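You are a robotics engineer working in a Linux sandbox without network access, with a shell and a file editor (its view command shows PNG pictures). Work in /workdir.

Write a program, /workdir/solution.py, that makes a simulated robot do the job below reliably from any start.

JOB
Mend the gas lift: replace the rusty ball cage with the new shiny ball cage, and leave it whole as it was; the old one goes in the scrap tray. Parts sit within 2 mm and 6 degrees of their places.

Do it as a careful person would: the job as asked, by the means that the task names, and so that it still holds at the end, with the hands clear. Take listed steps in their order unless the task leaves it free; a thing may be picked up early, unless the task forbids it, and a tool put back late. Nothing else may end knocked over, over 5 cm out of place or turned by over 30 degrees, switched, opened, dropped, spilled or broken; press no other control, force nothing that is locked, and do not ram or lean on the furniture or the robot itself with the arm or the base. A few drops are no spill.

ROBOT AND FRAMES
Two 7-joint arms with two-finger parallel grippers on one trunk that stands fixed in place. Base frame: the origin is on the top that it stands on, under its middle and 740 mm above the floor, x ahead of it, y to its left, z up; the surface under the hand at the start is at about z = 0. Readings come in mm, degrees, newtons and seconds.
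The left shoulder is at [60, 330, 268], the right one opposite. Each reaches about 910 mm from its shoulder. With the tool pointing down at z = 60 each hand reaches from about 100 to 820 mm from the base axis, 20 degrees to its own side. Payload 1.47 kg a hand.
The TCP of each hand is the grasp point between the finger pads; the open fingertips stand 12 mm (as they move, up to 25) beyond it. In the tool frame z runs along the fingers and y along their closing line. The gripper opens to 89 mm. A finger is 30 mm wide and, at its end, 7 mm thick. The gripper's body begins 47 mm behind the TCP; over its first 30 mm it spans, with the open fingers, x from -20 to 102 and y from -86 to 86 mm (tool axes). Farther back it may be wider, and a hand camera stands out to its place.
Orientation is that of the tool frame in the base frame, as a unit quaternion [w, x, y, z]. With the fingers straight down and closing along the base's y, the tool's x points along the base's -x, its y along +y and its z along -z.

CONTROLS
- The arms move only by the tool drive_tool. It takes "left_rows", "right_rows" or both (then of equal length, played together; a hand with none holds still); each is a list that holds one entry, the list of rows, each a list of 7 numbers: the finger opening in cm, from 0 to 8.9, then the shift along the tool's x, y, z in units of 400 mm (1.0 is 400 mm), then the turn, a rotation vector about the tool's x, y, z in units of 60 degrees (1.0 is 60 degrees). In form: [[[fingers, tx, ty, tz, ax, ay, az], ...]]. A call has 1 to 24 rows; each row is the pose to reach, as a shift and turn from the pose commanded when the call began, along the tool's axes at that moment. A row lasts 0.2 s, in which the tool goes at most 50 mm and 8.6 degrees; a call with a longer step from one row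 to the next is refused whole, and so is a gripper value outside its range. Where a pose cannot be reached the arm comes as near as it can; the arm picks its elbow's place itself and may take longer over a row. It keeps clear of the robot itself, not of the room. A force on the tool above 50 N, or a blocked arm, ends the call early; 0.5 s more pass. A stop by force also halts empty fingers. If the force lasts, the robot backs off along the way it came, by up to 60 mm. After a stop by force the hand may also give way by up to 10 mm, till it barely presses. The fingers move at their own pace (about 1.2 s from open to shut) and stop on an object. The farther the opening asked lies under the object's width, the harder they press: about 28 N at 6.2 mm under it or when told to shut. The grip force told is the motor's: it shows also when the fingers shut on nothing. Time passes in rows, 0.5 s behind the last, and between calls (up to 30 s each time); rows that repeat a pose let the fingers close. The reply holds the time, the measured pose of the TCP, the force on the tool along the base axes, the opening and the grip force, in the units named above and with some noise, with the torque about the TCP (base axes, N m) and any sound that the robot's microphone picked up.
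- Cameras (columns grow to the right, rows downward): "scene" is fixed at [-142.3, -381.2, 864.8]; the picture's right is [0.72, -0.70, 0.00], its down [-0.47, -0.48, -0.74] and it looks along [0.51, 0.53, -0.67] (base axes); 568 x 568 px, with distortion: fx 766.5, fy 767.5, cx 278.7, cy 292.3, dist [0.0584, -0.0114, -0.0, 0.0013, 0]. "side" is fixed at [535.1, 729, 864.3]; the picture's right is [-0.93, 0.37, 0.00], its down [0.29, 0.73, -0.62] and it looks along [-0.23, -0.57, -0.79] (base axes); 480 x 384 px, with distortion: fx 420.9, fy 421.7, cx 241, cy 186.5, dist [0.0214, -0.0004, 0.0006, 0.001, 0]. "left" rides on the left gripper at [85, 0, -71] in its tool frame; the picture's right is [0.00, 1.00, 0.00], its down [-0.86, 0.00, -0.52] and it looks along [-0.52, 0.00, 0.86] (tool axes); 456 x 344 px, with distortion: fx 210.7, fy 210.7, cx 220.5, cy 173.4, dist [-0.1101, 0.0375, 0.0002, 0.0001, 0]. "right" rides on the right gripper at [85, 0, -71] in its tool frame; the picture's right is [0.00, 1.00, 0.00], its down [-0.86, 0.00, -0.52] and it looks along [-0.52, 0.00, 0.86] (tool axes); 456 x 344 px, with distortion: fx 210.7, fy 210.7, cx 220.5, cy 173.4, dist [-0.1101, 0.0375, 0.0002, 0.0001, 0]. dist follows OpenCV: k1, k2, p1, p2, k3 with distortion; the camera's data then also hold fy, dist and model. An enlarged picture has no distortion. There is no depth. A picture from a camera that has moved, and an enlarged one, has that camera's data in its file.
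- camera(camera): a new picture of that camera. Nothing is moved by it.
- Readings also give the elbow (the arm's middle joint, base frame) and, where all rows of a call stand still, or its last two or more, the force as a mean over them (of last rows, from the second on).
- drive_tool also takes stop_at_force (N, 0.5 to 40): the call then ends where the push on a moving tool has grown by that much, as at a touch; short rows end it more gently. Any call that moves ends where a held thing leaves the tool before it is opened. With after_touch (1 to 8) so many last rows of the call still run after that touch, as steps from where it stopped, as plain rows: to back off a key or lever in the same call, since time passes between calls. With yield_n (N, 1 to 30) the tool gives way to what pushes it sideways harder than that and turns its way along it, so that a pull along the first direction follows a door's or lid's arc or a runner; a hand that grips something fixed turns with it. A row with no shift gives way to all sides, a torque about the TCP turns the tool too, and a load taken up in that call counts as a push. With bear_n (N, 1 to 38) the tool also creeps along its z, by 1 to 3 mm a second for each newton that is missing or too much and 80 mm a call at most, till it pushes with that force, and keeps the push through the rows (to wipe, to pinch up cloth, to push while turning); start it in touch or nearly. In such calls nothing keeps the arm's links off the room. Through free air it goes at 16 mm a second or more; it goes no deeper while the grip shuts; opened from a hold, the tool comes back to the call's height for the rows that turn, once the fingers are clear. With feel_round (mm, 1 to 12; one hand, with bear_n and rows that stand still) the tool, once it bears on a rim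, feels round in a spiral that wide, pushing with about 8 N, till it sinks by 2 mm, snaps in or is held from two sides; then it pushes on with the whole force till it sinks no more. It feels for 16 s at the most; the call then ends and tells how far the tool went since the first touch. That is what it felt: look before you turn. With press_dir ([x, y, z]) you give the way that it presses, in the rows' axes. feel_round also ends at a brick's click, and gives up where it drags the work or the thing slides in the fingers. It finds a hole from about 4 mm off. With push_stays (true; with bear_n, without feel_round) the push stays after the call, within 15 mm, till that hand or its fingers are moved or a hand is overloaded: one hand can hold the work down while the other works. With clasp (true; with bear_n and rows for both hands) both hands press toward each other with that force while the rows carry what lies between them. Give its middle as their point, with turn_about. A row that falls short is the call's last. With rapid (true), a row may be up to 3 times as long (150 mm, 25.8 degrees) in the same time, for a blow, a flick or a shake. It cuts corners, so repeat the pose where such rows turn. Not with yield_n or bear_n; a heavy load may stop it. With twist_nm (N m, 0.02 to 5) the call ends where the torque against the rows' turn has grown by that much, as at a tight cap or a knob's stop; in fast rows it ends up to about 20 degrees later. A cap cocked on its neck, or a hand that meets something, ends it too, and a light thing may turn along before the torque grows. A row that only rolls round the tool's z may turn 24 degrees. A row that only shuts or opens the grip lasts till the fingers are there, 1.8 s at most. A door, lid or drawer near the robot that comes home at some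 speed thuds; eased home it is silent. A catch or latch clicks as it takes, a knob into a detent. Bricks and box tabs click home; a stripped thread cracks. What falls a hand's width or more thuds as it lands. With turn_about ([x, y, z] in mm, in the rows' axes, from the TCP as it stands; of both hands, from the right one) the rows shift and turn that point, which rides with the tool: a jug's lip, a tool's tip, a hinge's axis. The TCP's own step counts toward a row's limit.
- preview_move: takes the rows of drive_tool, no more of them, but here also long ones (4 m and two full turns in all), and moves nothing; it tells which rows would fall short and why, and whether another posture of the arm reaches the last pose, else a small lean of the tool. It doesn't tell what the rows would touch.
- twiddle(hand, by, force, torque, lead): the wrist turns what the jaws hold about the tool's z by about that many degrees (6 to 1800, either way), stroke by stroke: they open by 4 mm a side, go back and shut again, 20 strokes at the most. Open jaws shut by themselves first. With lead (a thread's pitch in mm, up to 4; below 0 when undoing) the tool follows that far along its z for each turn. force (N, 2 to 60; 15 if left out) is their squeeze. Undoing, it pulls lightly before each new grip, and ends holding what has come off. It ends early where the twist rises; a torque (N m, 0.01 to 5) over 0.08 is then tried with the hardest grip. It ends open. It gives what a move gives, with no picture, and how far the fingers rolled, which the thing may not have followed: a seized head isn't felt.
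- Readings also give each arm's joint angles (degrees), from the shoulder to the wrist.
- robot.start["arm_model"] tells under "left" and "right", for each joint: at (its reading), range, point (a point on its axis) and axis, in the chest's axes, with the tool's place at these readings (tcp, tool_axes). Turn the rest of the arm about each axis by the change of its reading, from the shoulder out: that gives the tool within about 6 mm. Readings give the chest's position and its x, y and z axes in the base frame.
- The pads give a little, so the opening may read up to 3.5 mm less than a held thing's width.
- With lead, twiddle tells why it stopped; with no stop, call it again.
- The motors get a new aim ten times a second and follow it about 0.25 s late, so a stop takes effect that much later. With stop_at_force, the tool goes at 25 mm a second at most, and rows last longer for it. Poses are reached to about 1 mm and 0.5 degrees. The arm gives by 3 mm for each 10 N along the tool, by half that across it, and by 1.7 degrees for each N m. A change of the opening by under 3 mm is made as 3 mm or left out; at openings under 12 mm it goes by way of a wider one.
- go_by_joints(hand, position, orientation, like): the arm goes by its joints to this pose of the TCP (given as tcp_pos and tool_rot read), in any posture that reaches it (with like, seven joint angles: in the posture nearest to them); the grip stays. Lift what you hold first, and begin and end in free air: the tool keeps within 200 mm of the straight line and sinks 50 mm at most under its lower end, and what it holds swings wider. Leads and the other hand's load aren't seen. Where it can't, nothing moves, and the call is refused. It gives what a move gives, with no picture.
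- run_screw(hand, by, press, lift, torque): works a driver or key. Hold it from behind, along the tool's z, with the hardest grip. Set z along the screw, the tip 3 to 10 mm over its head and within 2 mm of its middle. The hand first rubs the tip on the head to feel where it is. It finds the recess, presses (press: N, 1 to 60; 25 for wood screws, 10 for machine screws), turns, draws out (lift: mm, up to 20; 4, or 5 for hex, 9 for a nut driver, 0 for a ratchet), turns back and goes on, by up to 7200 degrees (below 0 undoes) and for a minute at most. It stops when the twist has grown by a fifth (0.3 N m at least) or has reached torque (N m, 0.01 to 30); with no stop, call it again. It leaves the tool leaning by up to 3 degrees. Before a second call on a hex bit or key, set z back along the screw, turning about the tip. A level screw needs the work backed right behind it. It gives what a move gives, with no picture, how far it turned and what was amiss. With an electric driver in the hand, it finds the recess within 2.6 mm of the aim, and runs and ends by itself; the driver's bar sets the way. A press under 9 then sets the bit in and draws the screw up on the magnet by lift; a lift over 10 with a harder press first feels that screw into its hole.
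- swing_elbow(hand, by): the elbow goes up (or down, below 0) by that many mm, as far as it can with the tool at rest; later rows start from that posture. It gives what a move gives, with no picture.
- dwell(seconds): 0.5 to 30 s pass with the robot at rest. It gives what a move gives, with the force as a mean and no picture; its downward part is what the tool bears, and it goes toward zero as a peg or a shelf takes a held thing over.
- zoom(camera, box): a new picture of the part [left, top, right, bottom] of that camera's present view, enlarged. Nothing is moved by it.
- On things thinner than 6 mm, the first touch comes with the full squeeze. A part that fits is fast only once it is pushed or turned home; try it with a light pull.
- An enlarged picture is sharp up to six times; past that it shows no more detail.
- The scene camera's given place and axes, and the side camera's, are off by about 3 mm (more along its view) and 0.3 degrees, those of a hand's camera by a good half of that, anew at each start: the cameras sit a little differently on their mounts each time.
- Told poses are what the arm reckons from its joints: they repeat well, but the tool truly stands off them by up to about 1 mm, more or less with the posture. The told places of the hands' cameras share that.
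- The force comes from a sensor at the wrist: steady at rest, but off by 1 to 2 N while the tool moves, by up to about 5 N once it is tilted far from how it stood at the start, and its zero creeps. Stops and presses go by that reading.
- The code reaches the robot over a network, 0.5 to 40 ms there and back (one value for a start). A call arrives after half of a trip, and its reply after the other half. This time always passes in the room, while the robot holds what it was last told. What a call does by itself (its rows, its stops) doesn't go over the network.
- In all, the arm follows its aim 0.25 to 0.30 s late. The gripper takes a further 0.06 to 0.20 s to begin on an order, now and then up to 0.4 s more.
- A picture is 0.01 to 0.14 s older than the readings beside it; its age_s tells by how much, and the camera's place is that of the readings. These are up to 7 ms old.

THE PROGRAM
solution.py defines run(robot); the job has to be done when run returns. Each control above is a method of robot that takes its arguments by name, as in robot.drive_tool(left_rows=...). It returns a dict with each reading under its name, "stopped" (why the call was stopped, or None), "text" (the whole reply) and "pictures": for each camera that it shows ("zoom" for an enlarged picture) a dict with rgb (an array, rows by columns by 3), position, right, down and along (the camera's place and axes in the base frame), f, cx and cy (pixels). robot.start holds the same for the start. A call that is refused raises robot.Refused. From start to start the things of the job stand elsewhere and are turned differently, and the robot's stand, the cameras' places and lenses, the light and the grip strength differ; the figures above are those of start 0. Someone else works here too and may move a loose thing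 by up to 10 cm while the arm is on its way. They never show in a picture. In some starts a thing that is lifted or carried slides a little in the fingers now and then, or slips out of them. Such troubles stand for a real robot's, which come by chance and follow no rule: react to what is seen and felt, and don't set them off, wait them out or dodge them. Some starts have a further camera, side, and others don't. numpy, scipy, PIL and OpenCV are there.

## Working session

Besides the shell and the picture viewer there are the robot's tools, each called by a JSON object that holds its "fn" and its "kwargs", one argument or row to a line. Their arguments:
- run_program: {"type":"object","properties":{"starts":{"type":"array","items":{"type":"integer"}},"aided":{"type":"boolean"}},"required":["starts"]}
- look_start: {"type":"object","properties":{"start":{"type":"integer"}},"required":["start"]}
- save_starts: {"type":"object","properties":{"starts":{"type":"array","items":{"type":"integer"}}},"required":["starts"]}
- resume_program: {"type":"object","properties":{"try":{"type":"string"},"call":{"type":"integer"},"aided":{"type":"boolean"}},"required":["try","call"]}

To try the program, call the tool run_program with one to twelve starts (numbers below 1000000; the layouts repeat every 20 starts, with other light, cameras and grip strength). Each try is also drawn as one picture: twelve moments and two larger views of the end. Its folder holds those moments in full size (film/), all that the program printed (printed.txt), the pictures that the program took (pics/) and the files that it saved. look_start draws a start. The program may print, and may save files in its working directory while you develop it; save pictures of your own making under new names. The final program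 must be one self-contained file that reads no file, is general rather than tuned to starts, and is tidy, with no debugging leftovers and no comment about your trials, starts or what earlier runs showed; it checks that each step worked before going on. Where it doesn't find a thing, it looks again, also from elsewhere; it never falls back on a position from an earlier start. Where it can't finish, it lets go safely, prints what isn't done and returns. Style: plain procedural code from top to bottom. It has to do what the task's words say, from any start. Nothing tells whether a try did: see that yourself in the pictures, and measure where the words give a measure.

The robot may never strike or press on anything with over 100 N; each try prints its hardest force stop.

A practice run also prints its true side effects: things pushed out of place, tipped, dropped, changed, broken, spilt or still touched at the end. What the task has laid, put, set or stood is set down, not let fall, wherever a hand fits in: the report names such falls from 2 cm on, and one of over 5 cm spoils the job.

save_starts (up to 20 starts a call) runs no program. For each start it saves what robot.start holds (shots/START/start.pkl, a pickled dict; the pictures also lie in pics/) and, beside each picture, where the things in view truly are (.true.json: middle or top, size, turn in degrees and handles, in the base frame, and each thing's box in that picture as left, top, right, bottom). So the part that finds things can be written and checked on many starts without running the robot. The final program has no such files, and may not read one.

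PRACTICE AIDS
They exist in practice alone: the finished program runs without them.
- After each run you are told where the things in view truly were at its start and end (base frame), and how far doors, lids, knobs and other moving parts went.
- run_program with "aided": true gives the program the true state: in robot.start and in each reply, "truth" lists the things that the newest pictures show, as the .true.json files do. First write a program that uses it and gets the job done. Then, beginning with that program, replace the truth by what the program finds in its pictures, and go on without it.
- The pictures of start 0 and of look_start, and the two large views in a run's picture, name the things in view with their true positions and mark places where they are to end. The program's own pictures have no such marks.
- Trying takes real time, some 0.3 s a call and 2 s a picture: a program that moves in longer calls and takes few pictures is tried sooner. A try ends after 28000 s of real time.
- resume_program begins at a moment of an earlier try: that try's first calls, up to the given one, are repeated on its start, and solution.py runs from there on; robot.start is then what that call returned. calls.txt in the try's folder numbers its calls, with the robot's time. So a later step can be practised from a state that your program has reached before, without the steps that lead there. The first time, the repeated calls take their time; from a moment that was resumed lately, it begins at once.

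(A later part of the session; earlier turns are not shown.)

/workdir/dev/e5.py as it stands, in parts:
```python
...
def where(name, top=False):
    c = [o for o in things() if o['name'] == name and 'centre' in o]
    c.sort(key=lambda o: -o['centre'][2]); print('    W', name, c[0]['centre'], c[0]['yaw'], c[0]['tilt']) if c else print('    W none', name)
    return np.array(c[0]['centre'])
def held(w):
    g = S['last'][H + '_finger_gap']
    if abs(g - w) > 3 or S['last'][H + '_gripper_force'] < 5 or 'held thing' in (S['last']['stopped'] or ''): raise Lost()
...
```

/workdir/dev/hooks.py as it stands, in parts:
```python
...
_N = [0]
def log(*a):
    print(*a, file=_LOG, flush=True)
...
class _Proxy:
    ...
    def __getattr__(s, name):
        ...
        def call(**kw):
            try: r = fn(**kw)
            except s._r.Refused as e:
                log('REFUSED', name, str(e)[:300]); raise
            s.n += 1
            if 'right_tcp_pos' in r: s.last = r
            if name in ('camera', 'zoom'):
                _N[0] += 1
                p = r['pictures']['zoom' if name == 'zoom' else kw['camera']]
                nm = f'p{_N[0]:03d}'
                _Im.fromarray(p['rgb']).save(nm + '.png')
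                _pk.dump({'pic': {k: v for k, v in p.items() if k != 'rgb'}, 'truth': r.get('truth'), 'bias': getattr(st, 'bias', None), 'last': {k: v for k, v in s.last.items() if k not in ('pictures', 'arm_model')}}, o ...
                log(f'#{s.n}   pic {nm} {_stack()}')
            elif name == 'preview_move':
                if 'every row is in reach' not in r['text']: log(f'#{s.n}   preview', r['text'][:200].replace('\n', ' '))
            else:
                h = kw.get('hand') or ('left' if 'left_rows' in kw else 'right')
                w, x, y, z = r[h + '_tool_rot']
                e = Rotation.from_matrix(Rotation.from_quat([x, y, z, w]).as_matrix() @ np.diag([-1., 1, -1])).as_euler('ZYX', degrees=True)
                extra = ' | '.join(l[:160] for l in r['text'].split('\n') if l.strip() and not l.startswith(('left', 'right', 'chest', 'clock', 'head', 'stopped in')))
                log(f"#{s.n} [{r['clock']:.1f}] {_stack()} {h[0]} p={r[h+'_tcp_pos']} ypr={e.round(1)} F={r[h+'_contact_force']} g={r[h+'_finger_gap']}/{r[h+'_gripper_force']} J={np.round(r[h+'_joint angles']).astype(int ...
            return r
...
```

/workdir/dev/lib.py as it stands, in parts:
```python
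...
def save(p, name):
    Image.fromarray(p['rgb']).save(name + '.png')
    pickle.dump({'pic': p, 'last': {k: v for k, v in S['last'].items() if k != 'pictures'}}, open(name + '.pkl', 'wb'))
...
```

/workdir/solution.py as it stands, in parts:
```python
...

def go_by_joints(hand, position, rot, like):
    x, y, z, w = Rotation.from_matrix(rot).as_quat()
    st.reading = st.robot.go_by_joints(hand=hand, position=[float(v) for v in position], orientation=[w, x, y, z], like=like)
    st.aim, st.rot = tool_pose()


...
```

```bash
cd /workdir
cat > src/10_core.py <<'E'
"""Mend the gas lift: swap the rusty ball cage for the shiny one.

The right hand takes off the cap, the tube (the end washer rides on it) and the upper
race, lays the rusty cage in the scrap tray, threads on the shiny cage and builds the
lift up again. Every part is measured with the hand camera before it is gripped, in the
fingers, and after it is set down. Lengths are in mm, angles in degrees.
"""
from types import SimpleNamespace

import cv2
import numpy as np
from numpy.linalg import norm
from scipy import ndimage, optimize
from scipy.spatial.transform import Rotation

UP = np.array([0.0, 0.0, 1.0])
SHOULDER = np.array([60.0, -330.0])
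SURVEY_POINTS = [(380, -130, 370), (350, 110, 370), (470, -300, 370), (480, -20, 370), (330, 200, 330)]

# The map of the table: cell size and the place of every cell.
CELL = 2.0
GRID = np.stack(np.meshgrid(np.arange(0, 720, CELL), np.arange(-620, 520, CELL), indexing="ij"), axis=-1)

# Ranges of hue, saturation and value.
COLOURS = {
    "green": [(68, 190), (0.06, 0.45), (0.15, 1)],
    "red": [(-20, 11), (0.42, 1), (0.15, 1)],
    "orange": [(12, 28), (0.45, 1), (0.4, 1)],
    "rust": [(8, 30), (0.22, 0.7), (0.1, 0.62)],
    "wood": [(26, 62), (0.28, 1), (0.3, 1)],
    "brass": [(34, 62), (0.5, 1), (0.25, 1)],
    "pale": [(-60, 300), (0, 0.2), (0.38, 1)],
    "dark": [(-60, 300), (0, 0.55), (0, 0.38)],
}


def round_part(name, radius, height, colour, face, seat, depth, edges):
    """Describe a part; its place is the middle of its top face.

    face: the radii between which the top shows its colour; seat: the height of the top
    over the top of the mounted tube; depth: how far the fingertips reach below the top;
    edges: circles seen from above, as radius, distance below the top and half the arc.
    """
    return SimpleNamespace(name=name, radius=radius, height=height, colour=colour, face=face,
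                           seat=seat, depth=depth, edges=edges)


CAGE_EDGES = [(12, 0, 180), (4.5, 0, 180), (12, 3.75, 65)]
RACE_EDGES = [(13, 0, 180), (4.5, 0, 180), (13, 2.5, 65)]
CAP = round_part("cap", 10, 18, "red", (1, 7), 22.2, 16, [(8.5, 0, 180), (10, 1.5, 180), (10, 18, 65)])
WASHER = round_part("end washer", 17, 3, "pale", (11, 16), 3, 5, [(17, 0, 180), (4.5, 0, 180), (17, 3, 65)])
TUBE = round_part("tube", 25, 125, "dark", (20, 24), 0, 30, [(25, 0, 180), (25, 125, 65)])
RACE = round_part("upper race", 13, 2.5, "pale", (6, 12), -4, 6.5, RACE_EDGES)
RUSTY = round_part("rusty cage", 12, 4.9, "rust", (5.5, 11), -7.6, 3.3, CAGE_EDGES)
SHINY = round_part("shiny cage", 12, 4.9, "brass", (10.6, 11.4), -7.6, 8, CAGE_EDGES)
LOWER_RACE = round_part("lower race", 13, 2.5, "pale", (6, 12), -12.5, 2, RACE_EDGES)
ROD = round_part("rod", 4, 16, None, None, 19.3, 0, [(2.8, 0, 180), (4, 1.7, 180)])
HEAD = round_part("lift", 25, 0, "pale", (12, 16), 3, 0,
                  [(17, 0, 120), (17, 3, 65), (25, 3, 140), (10, -17.7, 180)])
PARTS = (CAP, WASHER, TUBE, RACE, RUSTY, SHINY)
LIFT_TOP = 170.0
PEG_TOP = 27.0

st = SimpleNamespace()


class Failed(Exception):
    """The job cannot go on."""


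class Again(Exception):
    """This attempt at moving a part has to be made anew."""


# ---------------------------------------------------------------- moving the hand

def turn(axis, degrees):
    return Rotation.from_euler(axis, degrees, degrees=True).as_matrix()


def down(yaw, pitch=0.0):
    """The tool pointing down; a pitch turns the camera toward looking straight down."""
    return turn("z", yaw) @ turn("y", pitch) @ np.diag([-1.0, 1.0, -1.0])


def yaw_of(rot):
    return np.degrees(np.arctan2(-rot[0, 1], rot[1, 1]))


def bearing(point):
    x, y = np.asarray(point[:2]) - SHOULDER
    return np.degrees(np.arctan2(y, x))


def fingertip(opening):
    """How far the fingertips stand beyond the TCP."""
    return np.interp(opening, [0, 10, 24, 34, 44, 50, 60, 70, 89],
                     [24.5, 25.1, 25.3, 24.9, 24, 23.1, 21.2, 18.9, 12.6])


def tool_pose():
    w, x, y, z = st.reading["right_tool_rot"]
    return np.array(st.reading["right_tcp_pos"]), Rotation.from_quat([x, y, z, w]).as_matrix()


def go_by_joints(hand, point, rot, like):
    x, y, z, w = Rotation.from_matrix(rot).as_quat().tolist()
    st.reading = st.robot.go_by_joints(hand=hand, position=list(point), orientation=[w, x, y, z], like=like)
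    st.aim, st.rot = tool_pose()


def row_to(point, rot):
    shift = st.rot.T @ (point - st.aim)
    spin = Rotation.from_matrix(st.rot.T @ rot).as_rotvec(degrees=True)
    return np.r_[shift / 400, spin / 60]


def reachable(point, rot):
    rows = [[st.opening / 10, *row_to(p, rot).tolist()] for p in (np.r_[point[:2], max(point[2], 240)], point)]
    return "every row is in reach" in st.robot.preview_move(right_rows=[rows])["text"]


def holds(part):
    gap = st.reading["right_finger_gap"]
    return -4 < gap - 2 * part.radius < 2.5 and st.reading["right_gripper_force"] > 8


def drive(steps, **how):
    """Play rows of shifts and turns; notice a part that has left the fingers."""
    rows = [[st.opening / 10, *map(float, step)] for step in steps]
    st.reading = st.robot.drive_tool(right_rows=[rows], **how)
    st.heard += st.reading["text"].partition("heard")[2]
    cut_short = bool(st.reading["stopped"]) or "out of reach" in st.reading["text"]
    if cut_short or "bear_n" in how:
        st.aim, st.rot = tool_pose()
    else:
        st.aim = st.aim + st.rot @ steps[-1][:3] * 400
        st.rot = st.rot @ Rotation.from_rotvec(steps[-1][3:] * 60, degrees=True).as_matrix()
    if st.held and not holds(st.held):
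        raise Again(f"the {st.held.name} slipped out of the fingers")
    return cut_short


def move(point, rot=None, step=40.0, **how):
    """Go to a pose on a straight line; True if something stopped the hand."""
    rot = st.rot if rot is None else rot
    while True:
        row = row_to(point, rot)
        count = int(max(norm(row[:3]) * 400 / step, norm(row[3:]) * 60 / 8)) + 1
        if drive([row * min(1, (i + 1) / count) for i in range(min(count + 1, 24))], **how):
            return True
        if count < 24:
            return False


def move_z(z, **how):
    return move(np.r_[st.aim[:2], z], **how)


def settle(point, rot):
    """Go to a nearby pose and take out what the arm falls short by."""
    move(point, rot, step=10)
    for _ in range(3):
        if norm(tool_pose()[0] - point) < 0.35:
            break
        st.aim, st.rot = tool_pose()
        move(point, rot, step=10)


def lower(z, force=4.0, soft=5.0):
    """Go down to a height, the last stretch slowly; True if the hand met something."""
    if st.aim[2] > z + soft and move_z(z + soft, step=5, stop_at_force=force + 2):
        return True
    return move_z(z, step=1.2, stop_at_force=force)


def set_fingers(opening):
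    if opening != st.opening:
        st.opening = opening
        drive([np.zeros(6)])


# ---------------------------------------------------------------- keeping clear

def hand_points(opening):
    """Points on the underside of the gripper and of what it holds, in the tool frame."""
    half, tip = opening / 2, fingertip(opening)
    points = [(x, side * (half + out), z) for x in (-15, -5, 5, 15) for side in (-1, 1)
              for out, z in ((0, tip), (8, tip), (16, tip - 14), (30, tip - 32), (44, -47))]
    points += [(x, y, -47) for x in range(-40, 41, 10) for y in range(-60, 61, 12)]
    points += [(x, y, -47) for x in range(50, 106, 9) for y in (-22, 0, 22)]
    points += [(x, y, -100) for x in (-70, -55) for y in (-30, 0, 30)]
    points += [(x, y, -200) for x in (-70, 0, 70) for y in (-70, 0, 70)]
    if st.held:
        ring = st.held.radius * np.exp(1j * np.linspace(0, 2 * np.pi, 12))
        points += [st.hang + (p.real, p.imag, st.held.height) for p in np.r_[ring, 0]]
    return np.array(points, float)


def cell_of(points):
    index = np.rint((np.asarray(points)[..., :2] - GRID[0, 0]) / CELL).astype(int)
    return tuple(np.clip(index[..., k], 0, GRID.shape[k] - 1) for k in range(2))


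def heights(without=()):
    """The height of whatever stands on each cell of the table."""
    height = st.fixed.copy()
    if st.tray is not None:
        inside = tray_margin(GRID)
        height[inside > -3] = 27
        height[inside > 10] = 4
    for part in PARTS:
        if part.place is not None and part not in without and part is not st.held:
            under = norm(GRID - part.place[:2], axis=-1) < part.radius + 3
            height[under] = np.maximum(height[under], part.place[2] + 3)
    return height


def lowest_z(height, point, rot, opening):
    """The lowest TCP height over a point at which the hand meets nothing."""
    offsets = hand_points(opening) @ rot.T
    return np.max(height[cell_of(offsets[:, :2] + point[:2])] - offsets[:, 2])


def fly(point, rot):
    """Go to a pose over everything that stands in between."""
    if norm(point[:2] - st.aim[:2]) > 8 or norm(row_to(point, rot)[3:]) > 0.1:
        height = ndimage.maximum_filter(heights(), 9)
        spin = Rotation.from_matrix(st.rot.T @ rot).as_rotvec()
        cruise = 8 + max(lowest_z(height, st.aim + s * (point - st.aim),
                                  st.rot @ Rotation.from_rotvec(s * spin).as_matrix(),
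                                  st.reading["right_finger_gap"]) for s in np.linspace(0, 1, 60))
        if st.aim[2] < cruise:
            move_z(cruise, step=30)
        if point[2] < cruise:
            move(np.r_[point[:2], cruise], rot, step=30)
    move(point, rot, step=30)
    if norm(tool_pose()[0] - point) > 6:
        raise Again("the hand does not get to its place")
E
cat > src/20_see.py <<'E'


# ---------------------------------------------------------------- seeing

def project(pic, points):
    seen = (points - pic["position"]) @ np.array([pic["right"], pic["down"], pic["along"]]).T
    xy = seen[..., :2] / np.maximum(seen[..., 2:], 1)
    if "dist" in pic:
        r2 = (xy ** 2).sum(-1, keepdims=True)
        xy = xy * (1 + pic["dist"][0] * r2 + pic["dist"][1] * r2 ** 2)
    return xy * pic["f"] + [pic["cx"], pic["cy"]]


def sample(image, pixels):
    pixels = np.clip(pixels, -1e4, 1e4).astype(np.float32)
    return cv2.remap(image, pixels, None, cv2.INTER_LINEAR)


def look(point=None, width=0.0):
    """A picture of the hand camera: all of its view, or a patch so wide round a point."""
    tcp, rot = tool_pose()
    if point is None:
        pic = st.robot.camera(camera="right")["pictures"]["right"]
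    else:
        view = dict(st.lens, position=tcp + rot @ st.lens["position"])
        view.update({axis: rot @ st.lens[axis] for axis in ("right", "down", "along")})
        size = np.array(view["rgb"].shape[1::-1])
        half = size / 2 * np.clip(width * view["f"] / norm(point - view["position"]) / size[1], 1 / 6, 1)
        middle = np.clip(project(view, point), half, size - half)
        box = np.rint(np.r_[middle - half, middle + half]).astype(int).tolist()
        pic = st.robot.zoom(camera="right", box=box)["pictures"]["zoom"]
    return dict(pic, position=pic["position"] + rot @ st.bias)


def shows(pic, points, colour):
    """Which points of a 2-D array of points have a colour in a picture."""
    rgb = sample(pic["rgb"], project(pic, points)).astype(np.float32) / 255
    hsv = cv2.cvtColor(np.minimum(rgb * st.balance, 1).astype(np.float32), cv2.COLOR_RGB2HSV)
    hsv[..., 0] = (hsv[..., 0] + 60) % 360 - 60
    inside = {name: ((hsv >= np.array(COLOURS[name])[:, 0]) & (hsv <= np.array(COLOURS[name])[:, 1])).all(-1)
              for name in (colour, "green")}
    return inside[colour] & rgb.any(-1) & ~(inside["green"] & (colour == "pale"))


def level(z):
    return np.dstack([GRID, np.full(GRID.shape[:2], float(z))])


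def ring_share(mask, inner, outer):
    """For every cell, the share of a mask in a ring around it."""
    span = np.arange(-np.ceil(outer / CELL), np.ceil(outer / CELL) + 1) * CELL
    distance = np.hypot(span[:, None], span)
    ring = ((distance >= inner) & (distance <= outer)).astype(np.float32)
    return cv2.filter2D(mask.astype(np.float32), -1, ring / ring.sum(), borderType=cv2.BORDER_CONSTANT)


def peaks(score, least, z):
    """The places where a score over the table peaks, best first."""
    found, score = [], score.copy()
    while score.max() > least and len(found) < 6:
        xy = GRID[np.unravel_index(score.argmax(), score.shape)]
        found.append(np.r_[xy, z])
        score[norm(GRID - xy, axis=-1) < 25] = 0
    return found


def radials(view, axis, degrees):
    """Directions square to an axis, counted from the side that faces the camera."""
    near = view - axis * (view @ axis)
    near = near / norm(near)
    angle = np.radians(degrees)[:, None]
    return np.cos(angle) * near + np.sin(angle) * np.cross(axis, near)


def outline(part, view, axis):
    """Points on the edges that a part shows, with the direction of the edge at each."""
    points, tangents = [], []
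    for radius, below, arc in part.edges:
        out = radials(view, axis, np.linspace(-arc, arc, arc // 3, endpoint=False))
        points.append(radius * out - below * axis)
        tangents.append(np.cross(axis, out))
    aside = norm(np.cross(view, axis))
    if part.height > 10 and aside > 2 * part.radius:
        flank = np.degrees(np.arccos(part.radius / aside))
        for out in radials(view, axis, np.array([-flank, flank])):
            points.append(part.radius * out - np.outer(np.linspace(0.2, 0.9, 15), part.height * axis))
            tangents.append(np.tile(axis, (15, 1)))
    return np.vstack(points), np.vstack(tangents)


def gradients(pic, blur):
    root = np.sqrt(pic["rgb"].astype(np.float32) + 10)
    gx, gy = (blur * ndimage.gaussian_filter(root, (blur, blur, 0), order) for order in ((0, 1, 0), (1, 0, 0)))
    return np.dstack([(gx * gx).sum(2), (gx * gy).sum(2), (gy * gy).sum(2)])


def contrast(pic, field, part, places, axis):
    """The contrast across and along each outline point, for a part at each of the places."""
    middle = places.mean(0)
    points, tangents = outline(part, pic["position"] - middle, axis)
    u, v = (project(pic, middle + points + 0.1 * tangents) - project(pic, middle + points)).T
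    xx, xy, yy = np.moveaxis(sample(field, project(pic, places[:, None] + points)), -1, 0)
    across = np.maximum(xx * v * v - 2 * xy * u * v + yy * u * u, 0) / (u * u + v * v + 1e-12)
    return np.sqrt(across), np.sqrt(np.maximum(xx + yy - across, 0))


def fit(pic, part, guess, reach, axes=(UP,), rises=(0,), tilt_about=None, level_known=False):
    """Lay a part's outline on the edges of a picture; its place and axis, or None.

    The part is sought up to reach beside the guess, along each of the axes and moved
    toward the camera by each of the rises; then place and tilt are refined.
    """
    view = pic["position"] - guess
    pixel = norm(view) / pic["f"]
    stride = max(0.4, 2 * pixel, reach / 25)
    span = np.arange(-reach, reach + stride / 2, stride)
    beside = np.array([(x, y, 0) for x in span for y in span])
    field = gradients(pic, max(2, 0.7 * stride / pixel))
    best = -1
    for trial_axis in axes:
        for rise in rises:
            places = guess + beside + view * rise / view[2]
            scores = np.sqrt(contrast(pic, field, part, places, trial_axis)[0]).mean(1)
            if scores.max() > best:
                best, start, start_axis = scores.max(), places[scores.argmax()], trial_axis

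    def pose(p):
        place = start + (p[0], p[1], 0) + (0 if level_known else 3 * p[2] * view / norm(view))
        if tilt_about is None:
            return place, start_axis
        return place, Rotation.from_rotvec(tilt_about * p[3] / max(part.radius, part.height / 2)).apply(start_axis)

    def misfit(p):
        place, axis = pose(p)
        return -np.sqrt(contrast(pic, field, part, place[None], axis)[0]).mean()

    p = np.zeros(4)
    for blur in (2, 1.2):
        field = gradients(pic, blur)
        simplex = p + np.vstack([np.zeros(4), 0.3 * np.eye(4)])
        p = optimize.minimize(misfit, p, method="Nelder-Mead",
                              options=dict(initial_simplex=simplex, xatol=0.02, fatol=1e-4, maxfev=300)).x
    place, axis = pose(p)
    across, along = contrast(pic, field, part, place[None], axis)
    sharp = np.mean((across > 2 * along) & (across > 2 * np.sqrt(np.median(field[..., 0] + field[..., 2]))))
    coloured = 1.0
    if part.colour:
        out = radials(view, axis, np.arange(0, 360, 6))
        coloured = shows(pic, place + np.linspace(*part.face, 3)[:, None, None] * out, part.colour).mean()
    note(pic, part, guess, place, axis, sharp, coloured)  # DEV
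    return SimpleNamespace(place=place, axis=axis, sharp=sharp) if sharp > 0.45 and coloured > 0.35 else None


# ---------------------------------------------------------------- the lie of the table

def survey(point):
    """A picture straight down on the table from high over it."""
    fly(np.array(point, float), down(min(0, bearing(point) - 25), 25))
    return look()


def find_tray(pic):
    """Note the tray's middle, long side and turn if the picture shows all of it."""
    labels, count = ndimage.label(ndimage.binary_opening(shows(pic, level(22), "orange"), iterations=2))
    if count:
        cells = GRID[labels == 1 + np.bincount(labels[labels > 0] - 1).argmax()]
        middle, size, angle = cv2.minAreaRect(cells.astype(np.float32))
        log('   tray', np.round(middle), np.round(size), round(angle))  # DEV
        if np.allclose(sorted(size), (110, 140), atol=18):
            st.tray = SimpleNamespace(middle=np.array(middle), yaw=angle + 90 * (size[0] < size[1]))
            return True
    return False


def tray_margin(points):
    """How far inside the tray's outer edge the points lie."""
    local = (points[..., :2] - st.tray.middle) @ turn("z", st.tray.yaw)[:2, :2]
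    return np.min((70, 55) - np.abs(local), axis=-1)


def find_lift(pic):
    """The red cap on the white washer on the black tube."""
    top = LIFT_TOP + HEAD.seat
    score = (ring_share(shows(pic, level(top + 15), "red"), 0, 8) * ring_share(shows(pic, level(top), "pale"), 11, 16)
             * ring_share(shows(pic, level(top), "dark"), 19, 24))
    log('   lift score', score.max())  # DEV
    for guess in peaks(score, 0.08, top)[:3]:
        found = fit(look(guess, 90), HEAD, guess, 8, level_known=True)
        if found:
            return found.place
    return None


def find_new_cage(pic):
    """The shiny cage on its small wooden block."""
    wood = shows(pic, level(15), "wood")
    score = ring_share(wood, 0, 24) - 3 * ring_share(wood, 42, 52)
    log('   block score', score.max())  # DEV
    for guess in peaks(score, 0.45, 15)[:3]:
        guess += (pic["position"] - guess) * (PEG_TOP - 15) / (pic["position"][2] - 15)
        found = fit(look(guess, 60), SHINY, guess, 12, level_known=True)
        if found:
            return found.place
    return None


def map_table(views):
    """The heights of what stays put: bare table, low things, the leaflet and the lift."""
    bare = np.any([shows(pic, level(0), "green") for pic in views], axis=0)
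    bare = ndimage.binary_closing(ndimage.binary_opening(bare), iterations=2) | (tray_margin(GRID) > -15)
    height = np.where(bare, 0.0, 34.0)
    paper = np.any([shows(pic, level(0), "pale") for pic in views], axis=0) & ~bare & (GRID[..., 0] > 160)
    labels, count = ndimage.label(ndimage.binary_opening(paper, iterations=2))
    sheets = [labels == n for n in range(1, count + 1) if np.sum(labels == n) * CELL ** 2 > 2500]
    sheets = [s for s in sheets if norm(GRID[s] - st.lift[:2], axis=-1).min() < 300]
    if sheets:
        hull = cv2.convexHull(np.argwhere(np.any(sheets, axis=0))[:, ::-1].astype(np.int32))
        leaflet = cv2.fillConvexPoly(np.zeros(bare.shape, np.uint8), hull, 1)
        height = np.maximum(height, np.minimum(1.8 * CELL * np.cumsum(leaflet, axis=0), 270))
    from_lift = norm(GRID - st.lift[:2], axis=-1)
    height[from_lift < 42] = 46
    height[from_lift < 28] = LIFT_TOP + CAP.seat
    return height


def explore():
    """Find the lift, the new cage and the tray, and map the table."""
    views = []
    for point in SURVEY_POINTS:
        views.append(survey(point))
        if len(views) == 1:
            table = views[0]["rgb"][:190, 100:380].reshape(-1, 3) + 1.0
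            greenness = table[:, 1] / table[:, [0, 2]].mean(1)
            table = np.median(table[(greenness > np.percentile(greenness, 55)) & (table[:, 1] > table[:, 0])], axis=0)
            st.balance = np.array([0.92, 1, 0.86]) * table[1] / table
            log('   balance', table, st.balance)  # DEV
        if st.lift is None:
            st.lift = find_lift(views[-1])
        if SHINY.place is None:
            SHINY.place = find_new_cage(views[-1])
        if st.tray is None:
            find_tray(views[-1])
        if len(views) > 1 and st.tray and st.lift is not None and SHINY.place is not None:
            st.fixed = map_table(views)
            dump('map', st.fixed)  # DEV
            return
    raise Failed("the lift, the new cage or the scrap tray was not found")


def seat(part):
    return st.lift + part.seat * UP


def calibrate():
    """Measure where the hand camera truly sits, and with it the lift's axis and height.

    Two looks with the hand turned give the camera's offset across the tool; a touch on
    the tube's top gives the offset along it.
    """
    st.yaw = min(0, bearing(st.lift) - 30)
    set_fingers(40)
    head, seen, rots = st.lift, [], []
    for yaw in (st.yaw + (40 if bearing(head) > 62 else -45), st.yaw):
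        fly(head + 65 * UP, down(yaw))
        found = fit(look(head, 70), HEAD, head, 8)
        if not found:
            raise Failed("the top of the lift does not look as it should")
        head = found.place
        seen.append(head)
        rots.append(tool_pose()[1])
    st.bias[:2] = np.linalg.solve((rots[0] - rots[1])[:2, :2], (seen[1] - seen[0])[:2])
    head = head + rots[1] @ st.bias
    settle(head + 35 * UP, down(st.yaw))
    if not lower(head[2] - HEAD.seat + fingertip(40) - 8, force=3, soft=15):
        raise Failed("the fingers did not meet the top of the tube")
    st.lift = np.r_[head[:2], tool_pose()[0][2] - fingertip(40)]
    st.bias[2] = head[2] - seat(HEAD)[2]
    log('   CAL', st.lift, st.bias)  # DEV
    move_z(st.aim[2] + 40, step=15)
    for part in (CAP, WASHER, TUBE, RACE, RUSTY):
        part.place = seat(part)
E
cat > src/30_job.py <<'E'


# ---------------------------------------------------------------- taking parts

def on_rod(place):
    return norm(place[:2] - st.lift[:2]) < 8


def grip_point(part, place):
    return place + (fingertip(2 * part.radius) - part.depth) * UP


def hand_turn(part, place, yaw):
    """The hand's orientation nearest to a yaw in which it fits round a part at a place."""
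    if on_rod(place):
        return down(yaw)
    point = grip_point(part, place)
    height = heights(without=(part, CAP, WASHER))
    height[norm(GRID - place[:2], axis=-1) < 30] *= height[cell_of(place)] == 0
    lacks = {}
    for trial in sorted(np.arange(yaw - 180, yaw + 181, 15), key=lambda y: abs(y - yaw)):
        if -130 < trial < min(50, bearing(place) - 8):
            lack = lowest_z(height, point, down(trial), 2 * part.radius + 10) - max(point[2], 30)
            lacks[trial] = max(lack, 0)
    for trial in sorted(lacks, key=lacks.get):
        if reachable(point, down(trial)):
            log('   turn', part.name, trial, lacks[trial])  # DEV
            return down(trial)
    raise Again(f"the hand cannot reach the place of the {part.name}")


def inspect(part, guess, reach=5.0, rises=(0,), rot=None):
    """Hover over a place and measure the part there; None if it is not there."""
    rot = hand_turn(part, guess, st.yaw) if rot is None else rot
    for _ in range(3):
        hover = max(guess[2] + 25 + 2 * reach, seat(ROD)[2] + 12 if on_rod(guess) else 0) + 25
        fly(np.r_[guess[:2], hover + 12 * bool(st.held)], rot)
        found = fit(look(guess, 2 * (part.radius + reach) + 15), part, guess, reach, rises=rises)
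        if not found or norm(found.place - guess) < 4:
            break
        guess, reach, rises = found.place, 4.0, (0,)
    return found.place if found else None


def search(part):
    for point in SURVEY_POINTS:
        survey(point)
    st.robot.camera(camera='scene')
    raise Failed(f"the {part.name} was not found")


def locate(part):
    """Find a part: where it was left, else on the rod, else anywhere on the table."""
    guess, part.place = part.place, None
    if guess is not None:
        part.place = inspect(part, guess)
    if part.place is None and part.near_rod:
        part.place = inspect(part, seat(part))
    if part.place is None:
        part.place = search(part)


def take(part):
    """Grip the part under the hand and lift it clear."""
    place, rot = part.place.copy(), down(yaw_of(st.rot))
    if on_rod(place) and abs(place[2] - seat(part)[2]) < 1.5:
        place[2] = seat(part)[2]
    point = grip_point(part, place)
    set_fingers(2 * part.radius + (6 if part is WASHER else 10))
    settle(point + (part.depth + 6) * UP, rot)
    if not lower(point[2]):
        settle(point, rot)
    elif tool_pose()[0][2] > point[2] + part.depth - 1.5:
        raise Again(f"the fingers met something above the {part.name}")
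    elif part.height < 4:
        move_z(st.aim[2] - 1)
    set_fingers(0)
    if not holds(part):
        raise Again(f"the fingers missed the {part.name}")
    tcp, rot = tool_pose()
    st.held, st.hang = part, rot.T @ (place - tcp)
    part.spin -= yaw_of(rot)
    part.near_rod = on_rod(place)
    bottom = place[2] - part.height
    rise = seat(ROD)[2] + 10 - bottom if on_rod(place) else 20
    if move_z(st.aim[2] + min(rise, 30), step=5, stop_at_force=35 if part is CAP else 15):
        raise Again(f"the {part.name} does not come free")
    if rise > 30:
        move_z(st.aim[2] + rise - 30, step=15)
    part.place = None


def check_hold():
    """Measure how the part sits in the fingers; its place and axis in the base frame."""
    part, (tcp, rot) = st.held, tool_pose()
    guess = tcp + rot @ st.hang
    pic = look() if part is TUBE else look(guess, 2 * part.radius + 22)
    found = fit(pic, part, guess, 4, axes=[-rot[:, 2]], rises=(-4, 0, 4), tilt_about=rot[:, 1])
    if found:
        log('   hang', part.name, st.hang, '->', rot.T @ (found.place - tcp), 'axis', rot.T @ found.axis)  # DEV
        st.hang = rot.T @ (found.place - tcp)
    return found


def let_go():
    """Open the fingers and draw the hand straight up."""
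    part, st.held = st.held, None
    set_fingers(min(89, max(st.reading["right_finger_gap"], 2 * part.radius if part else 20) + 10))
    move_z(max(st.aim[2] + 45, seat(ROD)[2] + 40 if on_rod(st.aim) else 0), step=20)


# ---------------------------------------------------------------- putting parts

def carry_over(place, rot, gap):
    """Bring the held part over a place, so far above it."""
    fly(place + gap * UP - rot @ st.hang, rot)


def release():
    part, (tcp, rot) = st.held, tool_pose()
    part.place = tcp + rot @ st.hang
    part.spin += yaw_of(rot)
    let_go()


def set_down(part, ground):
    """Stand the held part on the surface at a point, by touch."""
    place = ground + part.height * UP
    rot = hand_turn(part, place, np.clip(-part.spin, -120, 45))
    carry_over(place, rot, 25)
    part.near_rod = False
    check_hold()
    settle(place + 12 * UP - rot @ st.hang, rot)
    if not lower(st.aim[2] - 16, force=3, soft=10):
        raise Again(f"the {part.name} found nothing to stand on")
    release()
    part.place[2] = place[2]


def parking_spot(part):
    """Bare table near the lift where the part is in nobody's way."""
    height = heights()
    room = ndimage.distance_transform_edt(height == 0) * CELL
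    good = (room > part.radius + 22) & (norm(GRID - SHOULDER, axis=-1) > 290) & (GRID[..., 0] > 150)
    others = [st.tray.middle] + [p.place[:2] for p in PARTS if p.place is not None]
    for other in others:
        good &= norm((GRID - other) / ((145, 115) if part is TUBE else (90, 90)), axis=-1) > 1
    spots = GRID[::5, ::5][good[::5, ::5]]
    height, rot = ndimage.maximum_filter(height, 9), down(st.yaw)
    for spot in spots[np.argsort(norm(spots - st.lift[:2], axis=1))]:
        point = grip_point(part, np.r_[spot, part.height])
        if (bearing(spot) > st.yaw + 15 and lowest_z(height, point, rot, 2 * part.radius + 10) < point[2] + 6
                and reachable(point, rot)):
            return np.r_[spot, 0]
    raise Failed(f"there is no room for the {part.name}")


def park(part):
    set_down(part, parking_spot(part))


def park_on_cap(part):
    """The thin race is easier to take up again from the top of the cap."""
    top = inspect(CAP, CAP.place)
    part.near_rod = False
    set_down(part, parking_spot(part) if top is None else top)


def scrap(part):
    """Lay the held part in the middle of the tray."""
    if on_rod(st.aim):
        move_z(st.aim[2] + 15)
        if not fit(look(seat(LOWER_RACE), 45), LOWER_RACE, seat(LOWER_RACE), 2):
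            thread(part)
            part.depth -= 0.6
            raise Again("the lower race came up with the rusty cage")
    for _ in range(4):
        middle = np.r_[st.tray.middle, 4]
        carry_over(middle, hand_turn(part, middle + part.height * UP, st.yaw), 120)
        part.near_rod = False
        if not find_tray(look()) and not any(find_tray(survey(point)) for point in SURVEY_POINTS):
            raise Failed("the scrap tray is gone")
        if norm(st.tray.middle - middle[:2]) < 15:
            break
    set_down(part, np.r_[st.tray.middle, 4])


def thread(part):
    """Bring the held part down over the rod to its seat."""
    rot = down(np.clip(-part.spin, -120, min(45, bearing(st.lift) - 15)))
    entry = seat(ROD) + part.height * UP
    carry_over(entry, rot, 6)
    part.near_rod = True
    check_hold()
    settle(entry + 2 * UP - rot @ st.hang, rot)
    goal = (seat(part) - rot @ st.hang)[2]
    rest = max(goal, seat(part)[2] - part.height + fingertip(2 * part.radius)) if part is SHINY else goal
    stalled = 0
    for _ in range(10):
        before = tool_pose()[0][2]
        if not lower(goal - 2, force=6, soft=8) or tool_pose()[0][2] < rest + 1.8:
            break
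        stalled += before - tool_pose()[0][2] < 0.5
        if stalled == 2:
            drive([np.zeros(6)] * 3, bear_n=8, feel_round=3)
    else:
        move_z((entry + 8 * UP - rot @ st.hang)[2], step=8)
        park(part)
        raise Again(f"the {part.name} does not go on the rod")
    if part is CAP:
        push_home()
    release()
    part.place = seat(part)


def push_home():
    """Press the cap until it snaps on."""
    st.heard = ""
    for _ in range(10):
        move_z(st.aim[2] - 2, step=1)
        if "snap" in st.heard or st.reading["right_contact_force"][2] > 28:
            break
    st.snapped = "snap" in st.heard
    move_z(tool_pose()[0][2], step=3)


def bring(part, put):
    """Take a part from wherever it is, put it, and see that it is there."""
    for _ in range(6):
        try:
            locate(part)
            take(part)
            put(part)
            place = inspect(part, part.place, rot=st.rot)
            log('   PUT', part.name, part.place, place)  # DEV
            if place is not None and abs(place[2] - part.place[2]) < 2:
                part.place = place
                return
        except Again as trouble:
            print(trouble)
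            log('AGAIN', trouble)  # DEV
            let_go()
    raise Failed(f"the {part.name} could not be put in its place")


def mend():
    go_by_joints("left", (400, 480, 430), down(60), [-15, -15, -5, 100, 0, 95, -140])
    go_by_joints("right", SURVEY_POINTS[0], down(0, 25), [30, 0, 0, 95, 0, 110, -150])
    explore()
    calibrate()
    bring(CAP, park)
    rod = fit(look(seat(ROD), 25), ROD, seat(ROD), 2, level_known=True) if False else None
    bring(TUBE, park)
    WASHER.place = TUBE.place + WASHER.seat * UP
    bring(RACE, park_on_cap)
    bring(RUSTY, scrap)
    log('   ROD', inspect(ROD, seat(ROD), 2), seat(ROD))  # DEV
    bring(SHINY, thread)
    bring(RACE, thread)
    WASHER.place = None
    bring(TUBE, thread)
    log('   WASHER', inspect(WASHER, seat(WASHER)), seat(WASHER))  # DEV
    bring(CAP, thread)
    survey(SURVEY_POINTS[0])


def run(robot):
    st.robot, st.reading = robot, robot.start
    st.aim, st.rot = tool_pose()
    lens = robot.start["pictures"]["right"]
    st.lens = dict(lens, position=st.rot.T @ (lens["position"] - st.aim))
    st.lens.update({axis: st.rot.T @ lens[axis] for axis in ("right", "down", "along")})
    st.opening, st.held, st.heard, st.snapped = 89.0, None, "", False
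    st.bias, st.balance = np.zeros(3), np.ones(3)
    st.lift, st.tray, st.fixed = None, None, np.full(GRID.shape[:2], 270.0)
    for part in PARTS:
        part.place, part.spin, part.near_rod = None, 0.0, False
    try:
        mend()
        print("Done.", st.snapped)
    except (Failed, Again, robot.Refused) as trouble:
        print("Not done:", trouble)
        log('FAILED', trouble)  # DEV
E
cat >> dev/hooks.py <<'E'
_M = [0]
def note(pic, part, guess, place, axis, sharp, coloured):
    log(f'   FIT p{_N[0]:03d} {part.name} guess={guess} got={place} axis={axis} sharp={sharp:.2f} col={coloured:.2f}')
    im = np.ascontiguousarray(pic['rgb']).copy()
    pts = project(pic, place + outline(part, pic['position'] - place, axis)[0])
    for u, v in pts[::2]: cv2.circle(im, (int(round(u)), int(round(v))), 1, (0, 255, 255), -1)
    cv2.putText(im, f'{part.name} {sharp:.2f} {coloured:.2f}', (4, im.shape[0] - 6), 0, .5, (255, 255, 0), 1)
    _M[0] += 1
    _Im.fromarray(im).save(f'f{_N[0]:03d}.png')
    _pk.dump(dict(part=part.name, guess=guess, place=place, axis=axis, position=pic['position'], balance=st.balance), open(f'f{_N[0]:03d}.pkl', 'wb'))
def dump(name, a):
    _Im.fromarray(np.clip(np.sqrt(a / 270) * 255, 0, 255).astype(np.uint8)).save(name + '.png')
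E
cat > dev/build.sh <<'E'
#!/bin/bash
cd /workdir
if [ "$1" = final ]; then cat src/*.py | grep -v '# DEV' > solution.py
else cat src/*.py $1 dev/hooks.py > solution.py; fi
python -m py_compile solution.py && wc -l solution.py
E
chmod +x dev/build.sh; dev/build.sh
```

```text
858 solution.py
```

{"fn": "run_program", "kwargs": {
  "starts": [5],
  "aided": true
}}

```text
start 5: the program ran to its end; ended at 292 s after 272 calls; force stops 0; side effects: none; picture: runs/010_start5/film.png
truly, at the start (base frame, mm): shiny ball cage middle [305.0, -130.0, 25.0], turned -90.0 degrees; lift tube middle [375.0, 0.0, 107.0], turned -90.0 degrees; end washer middle [375.0, 0.0, 171.0], turned -90.0 degrees; retaining cap middle [375.0, 0.0, 183.0], turned -90.0 degrees; scrap tray top [481.0, -171.0, 4.0], turned -94.0 degrees; leaflet middle [556.0, 127.0, 133.0], turned -93.0 degrees; scrap tray middle [481.0, -171.0, 13.0], turned -94.0 degrees
truly, at the end (base frame, mm): rubber buffer middle [375.0, 0.0, 145.0], turned -91.0 degrees; bearing race middle [375.0, 0.0, 156.0], turned -91.0 degrees; shiny ball cage middle [305.0, -130.0, 25.0], turned -90.0 degrees; bearing race middle [330.0, 99.0, 19.0], turned -90.0 degrees; lift tube middle [231.0, -20.0, 63.0], turned -90.0 degrees; end washer middle [231.0, -20.0, 127.0], turned -90.0 degrees; retaining cap middle [331.0, 99.0, 9.0], turned -90.0 degrees; rusty ball cage middle [483.0, -167.0, 7.0], turned -90.0 degrees; scrap tray top [480.0, -166.0, 4.0], turned -94.0 degrees; leaflet middle [556.0, 127.0, 133.0], turned -93.0 degrees
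the rusty cage found nothing to stand on
Not done: the rusty cage was not found
```

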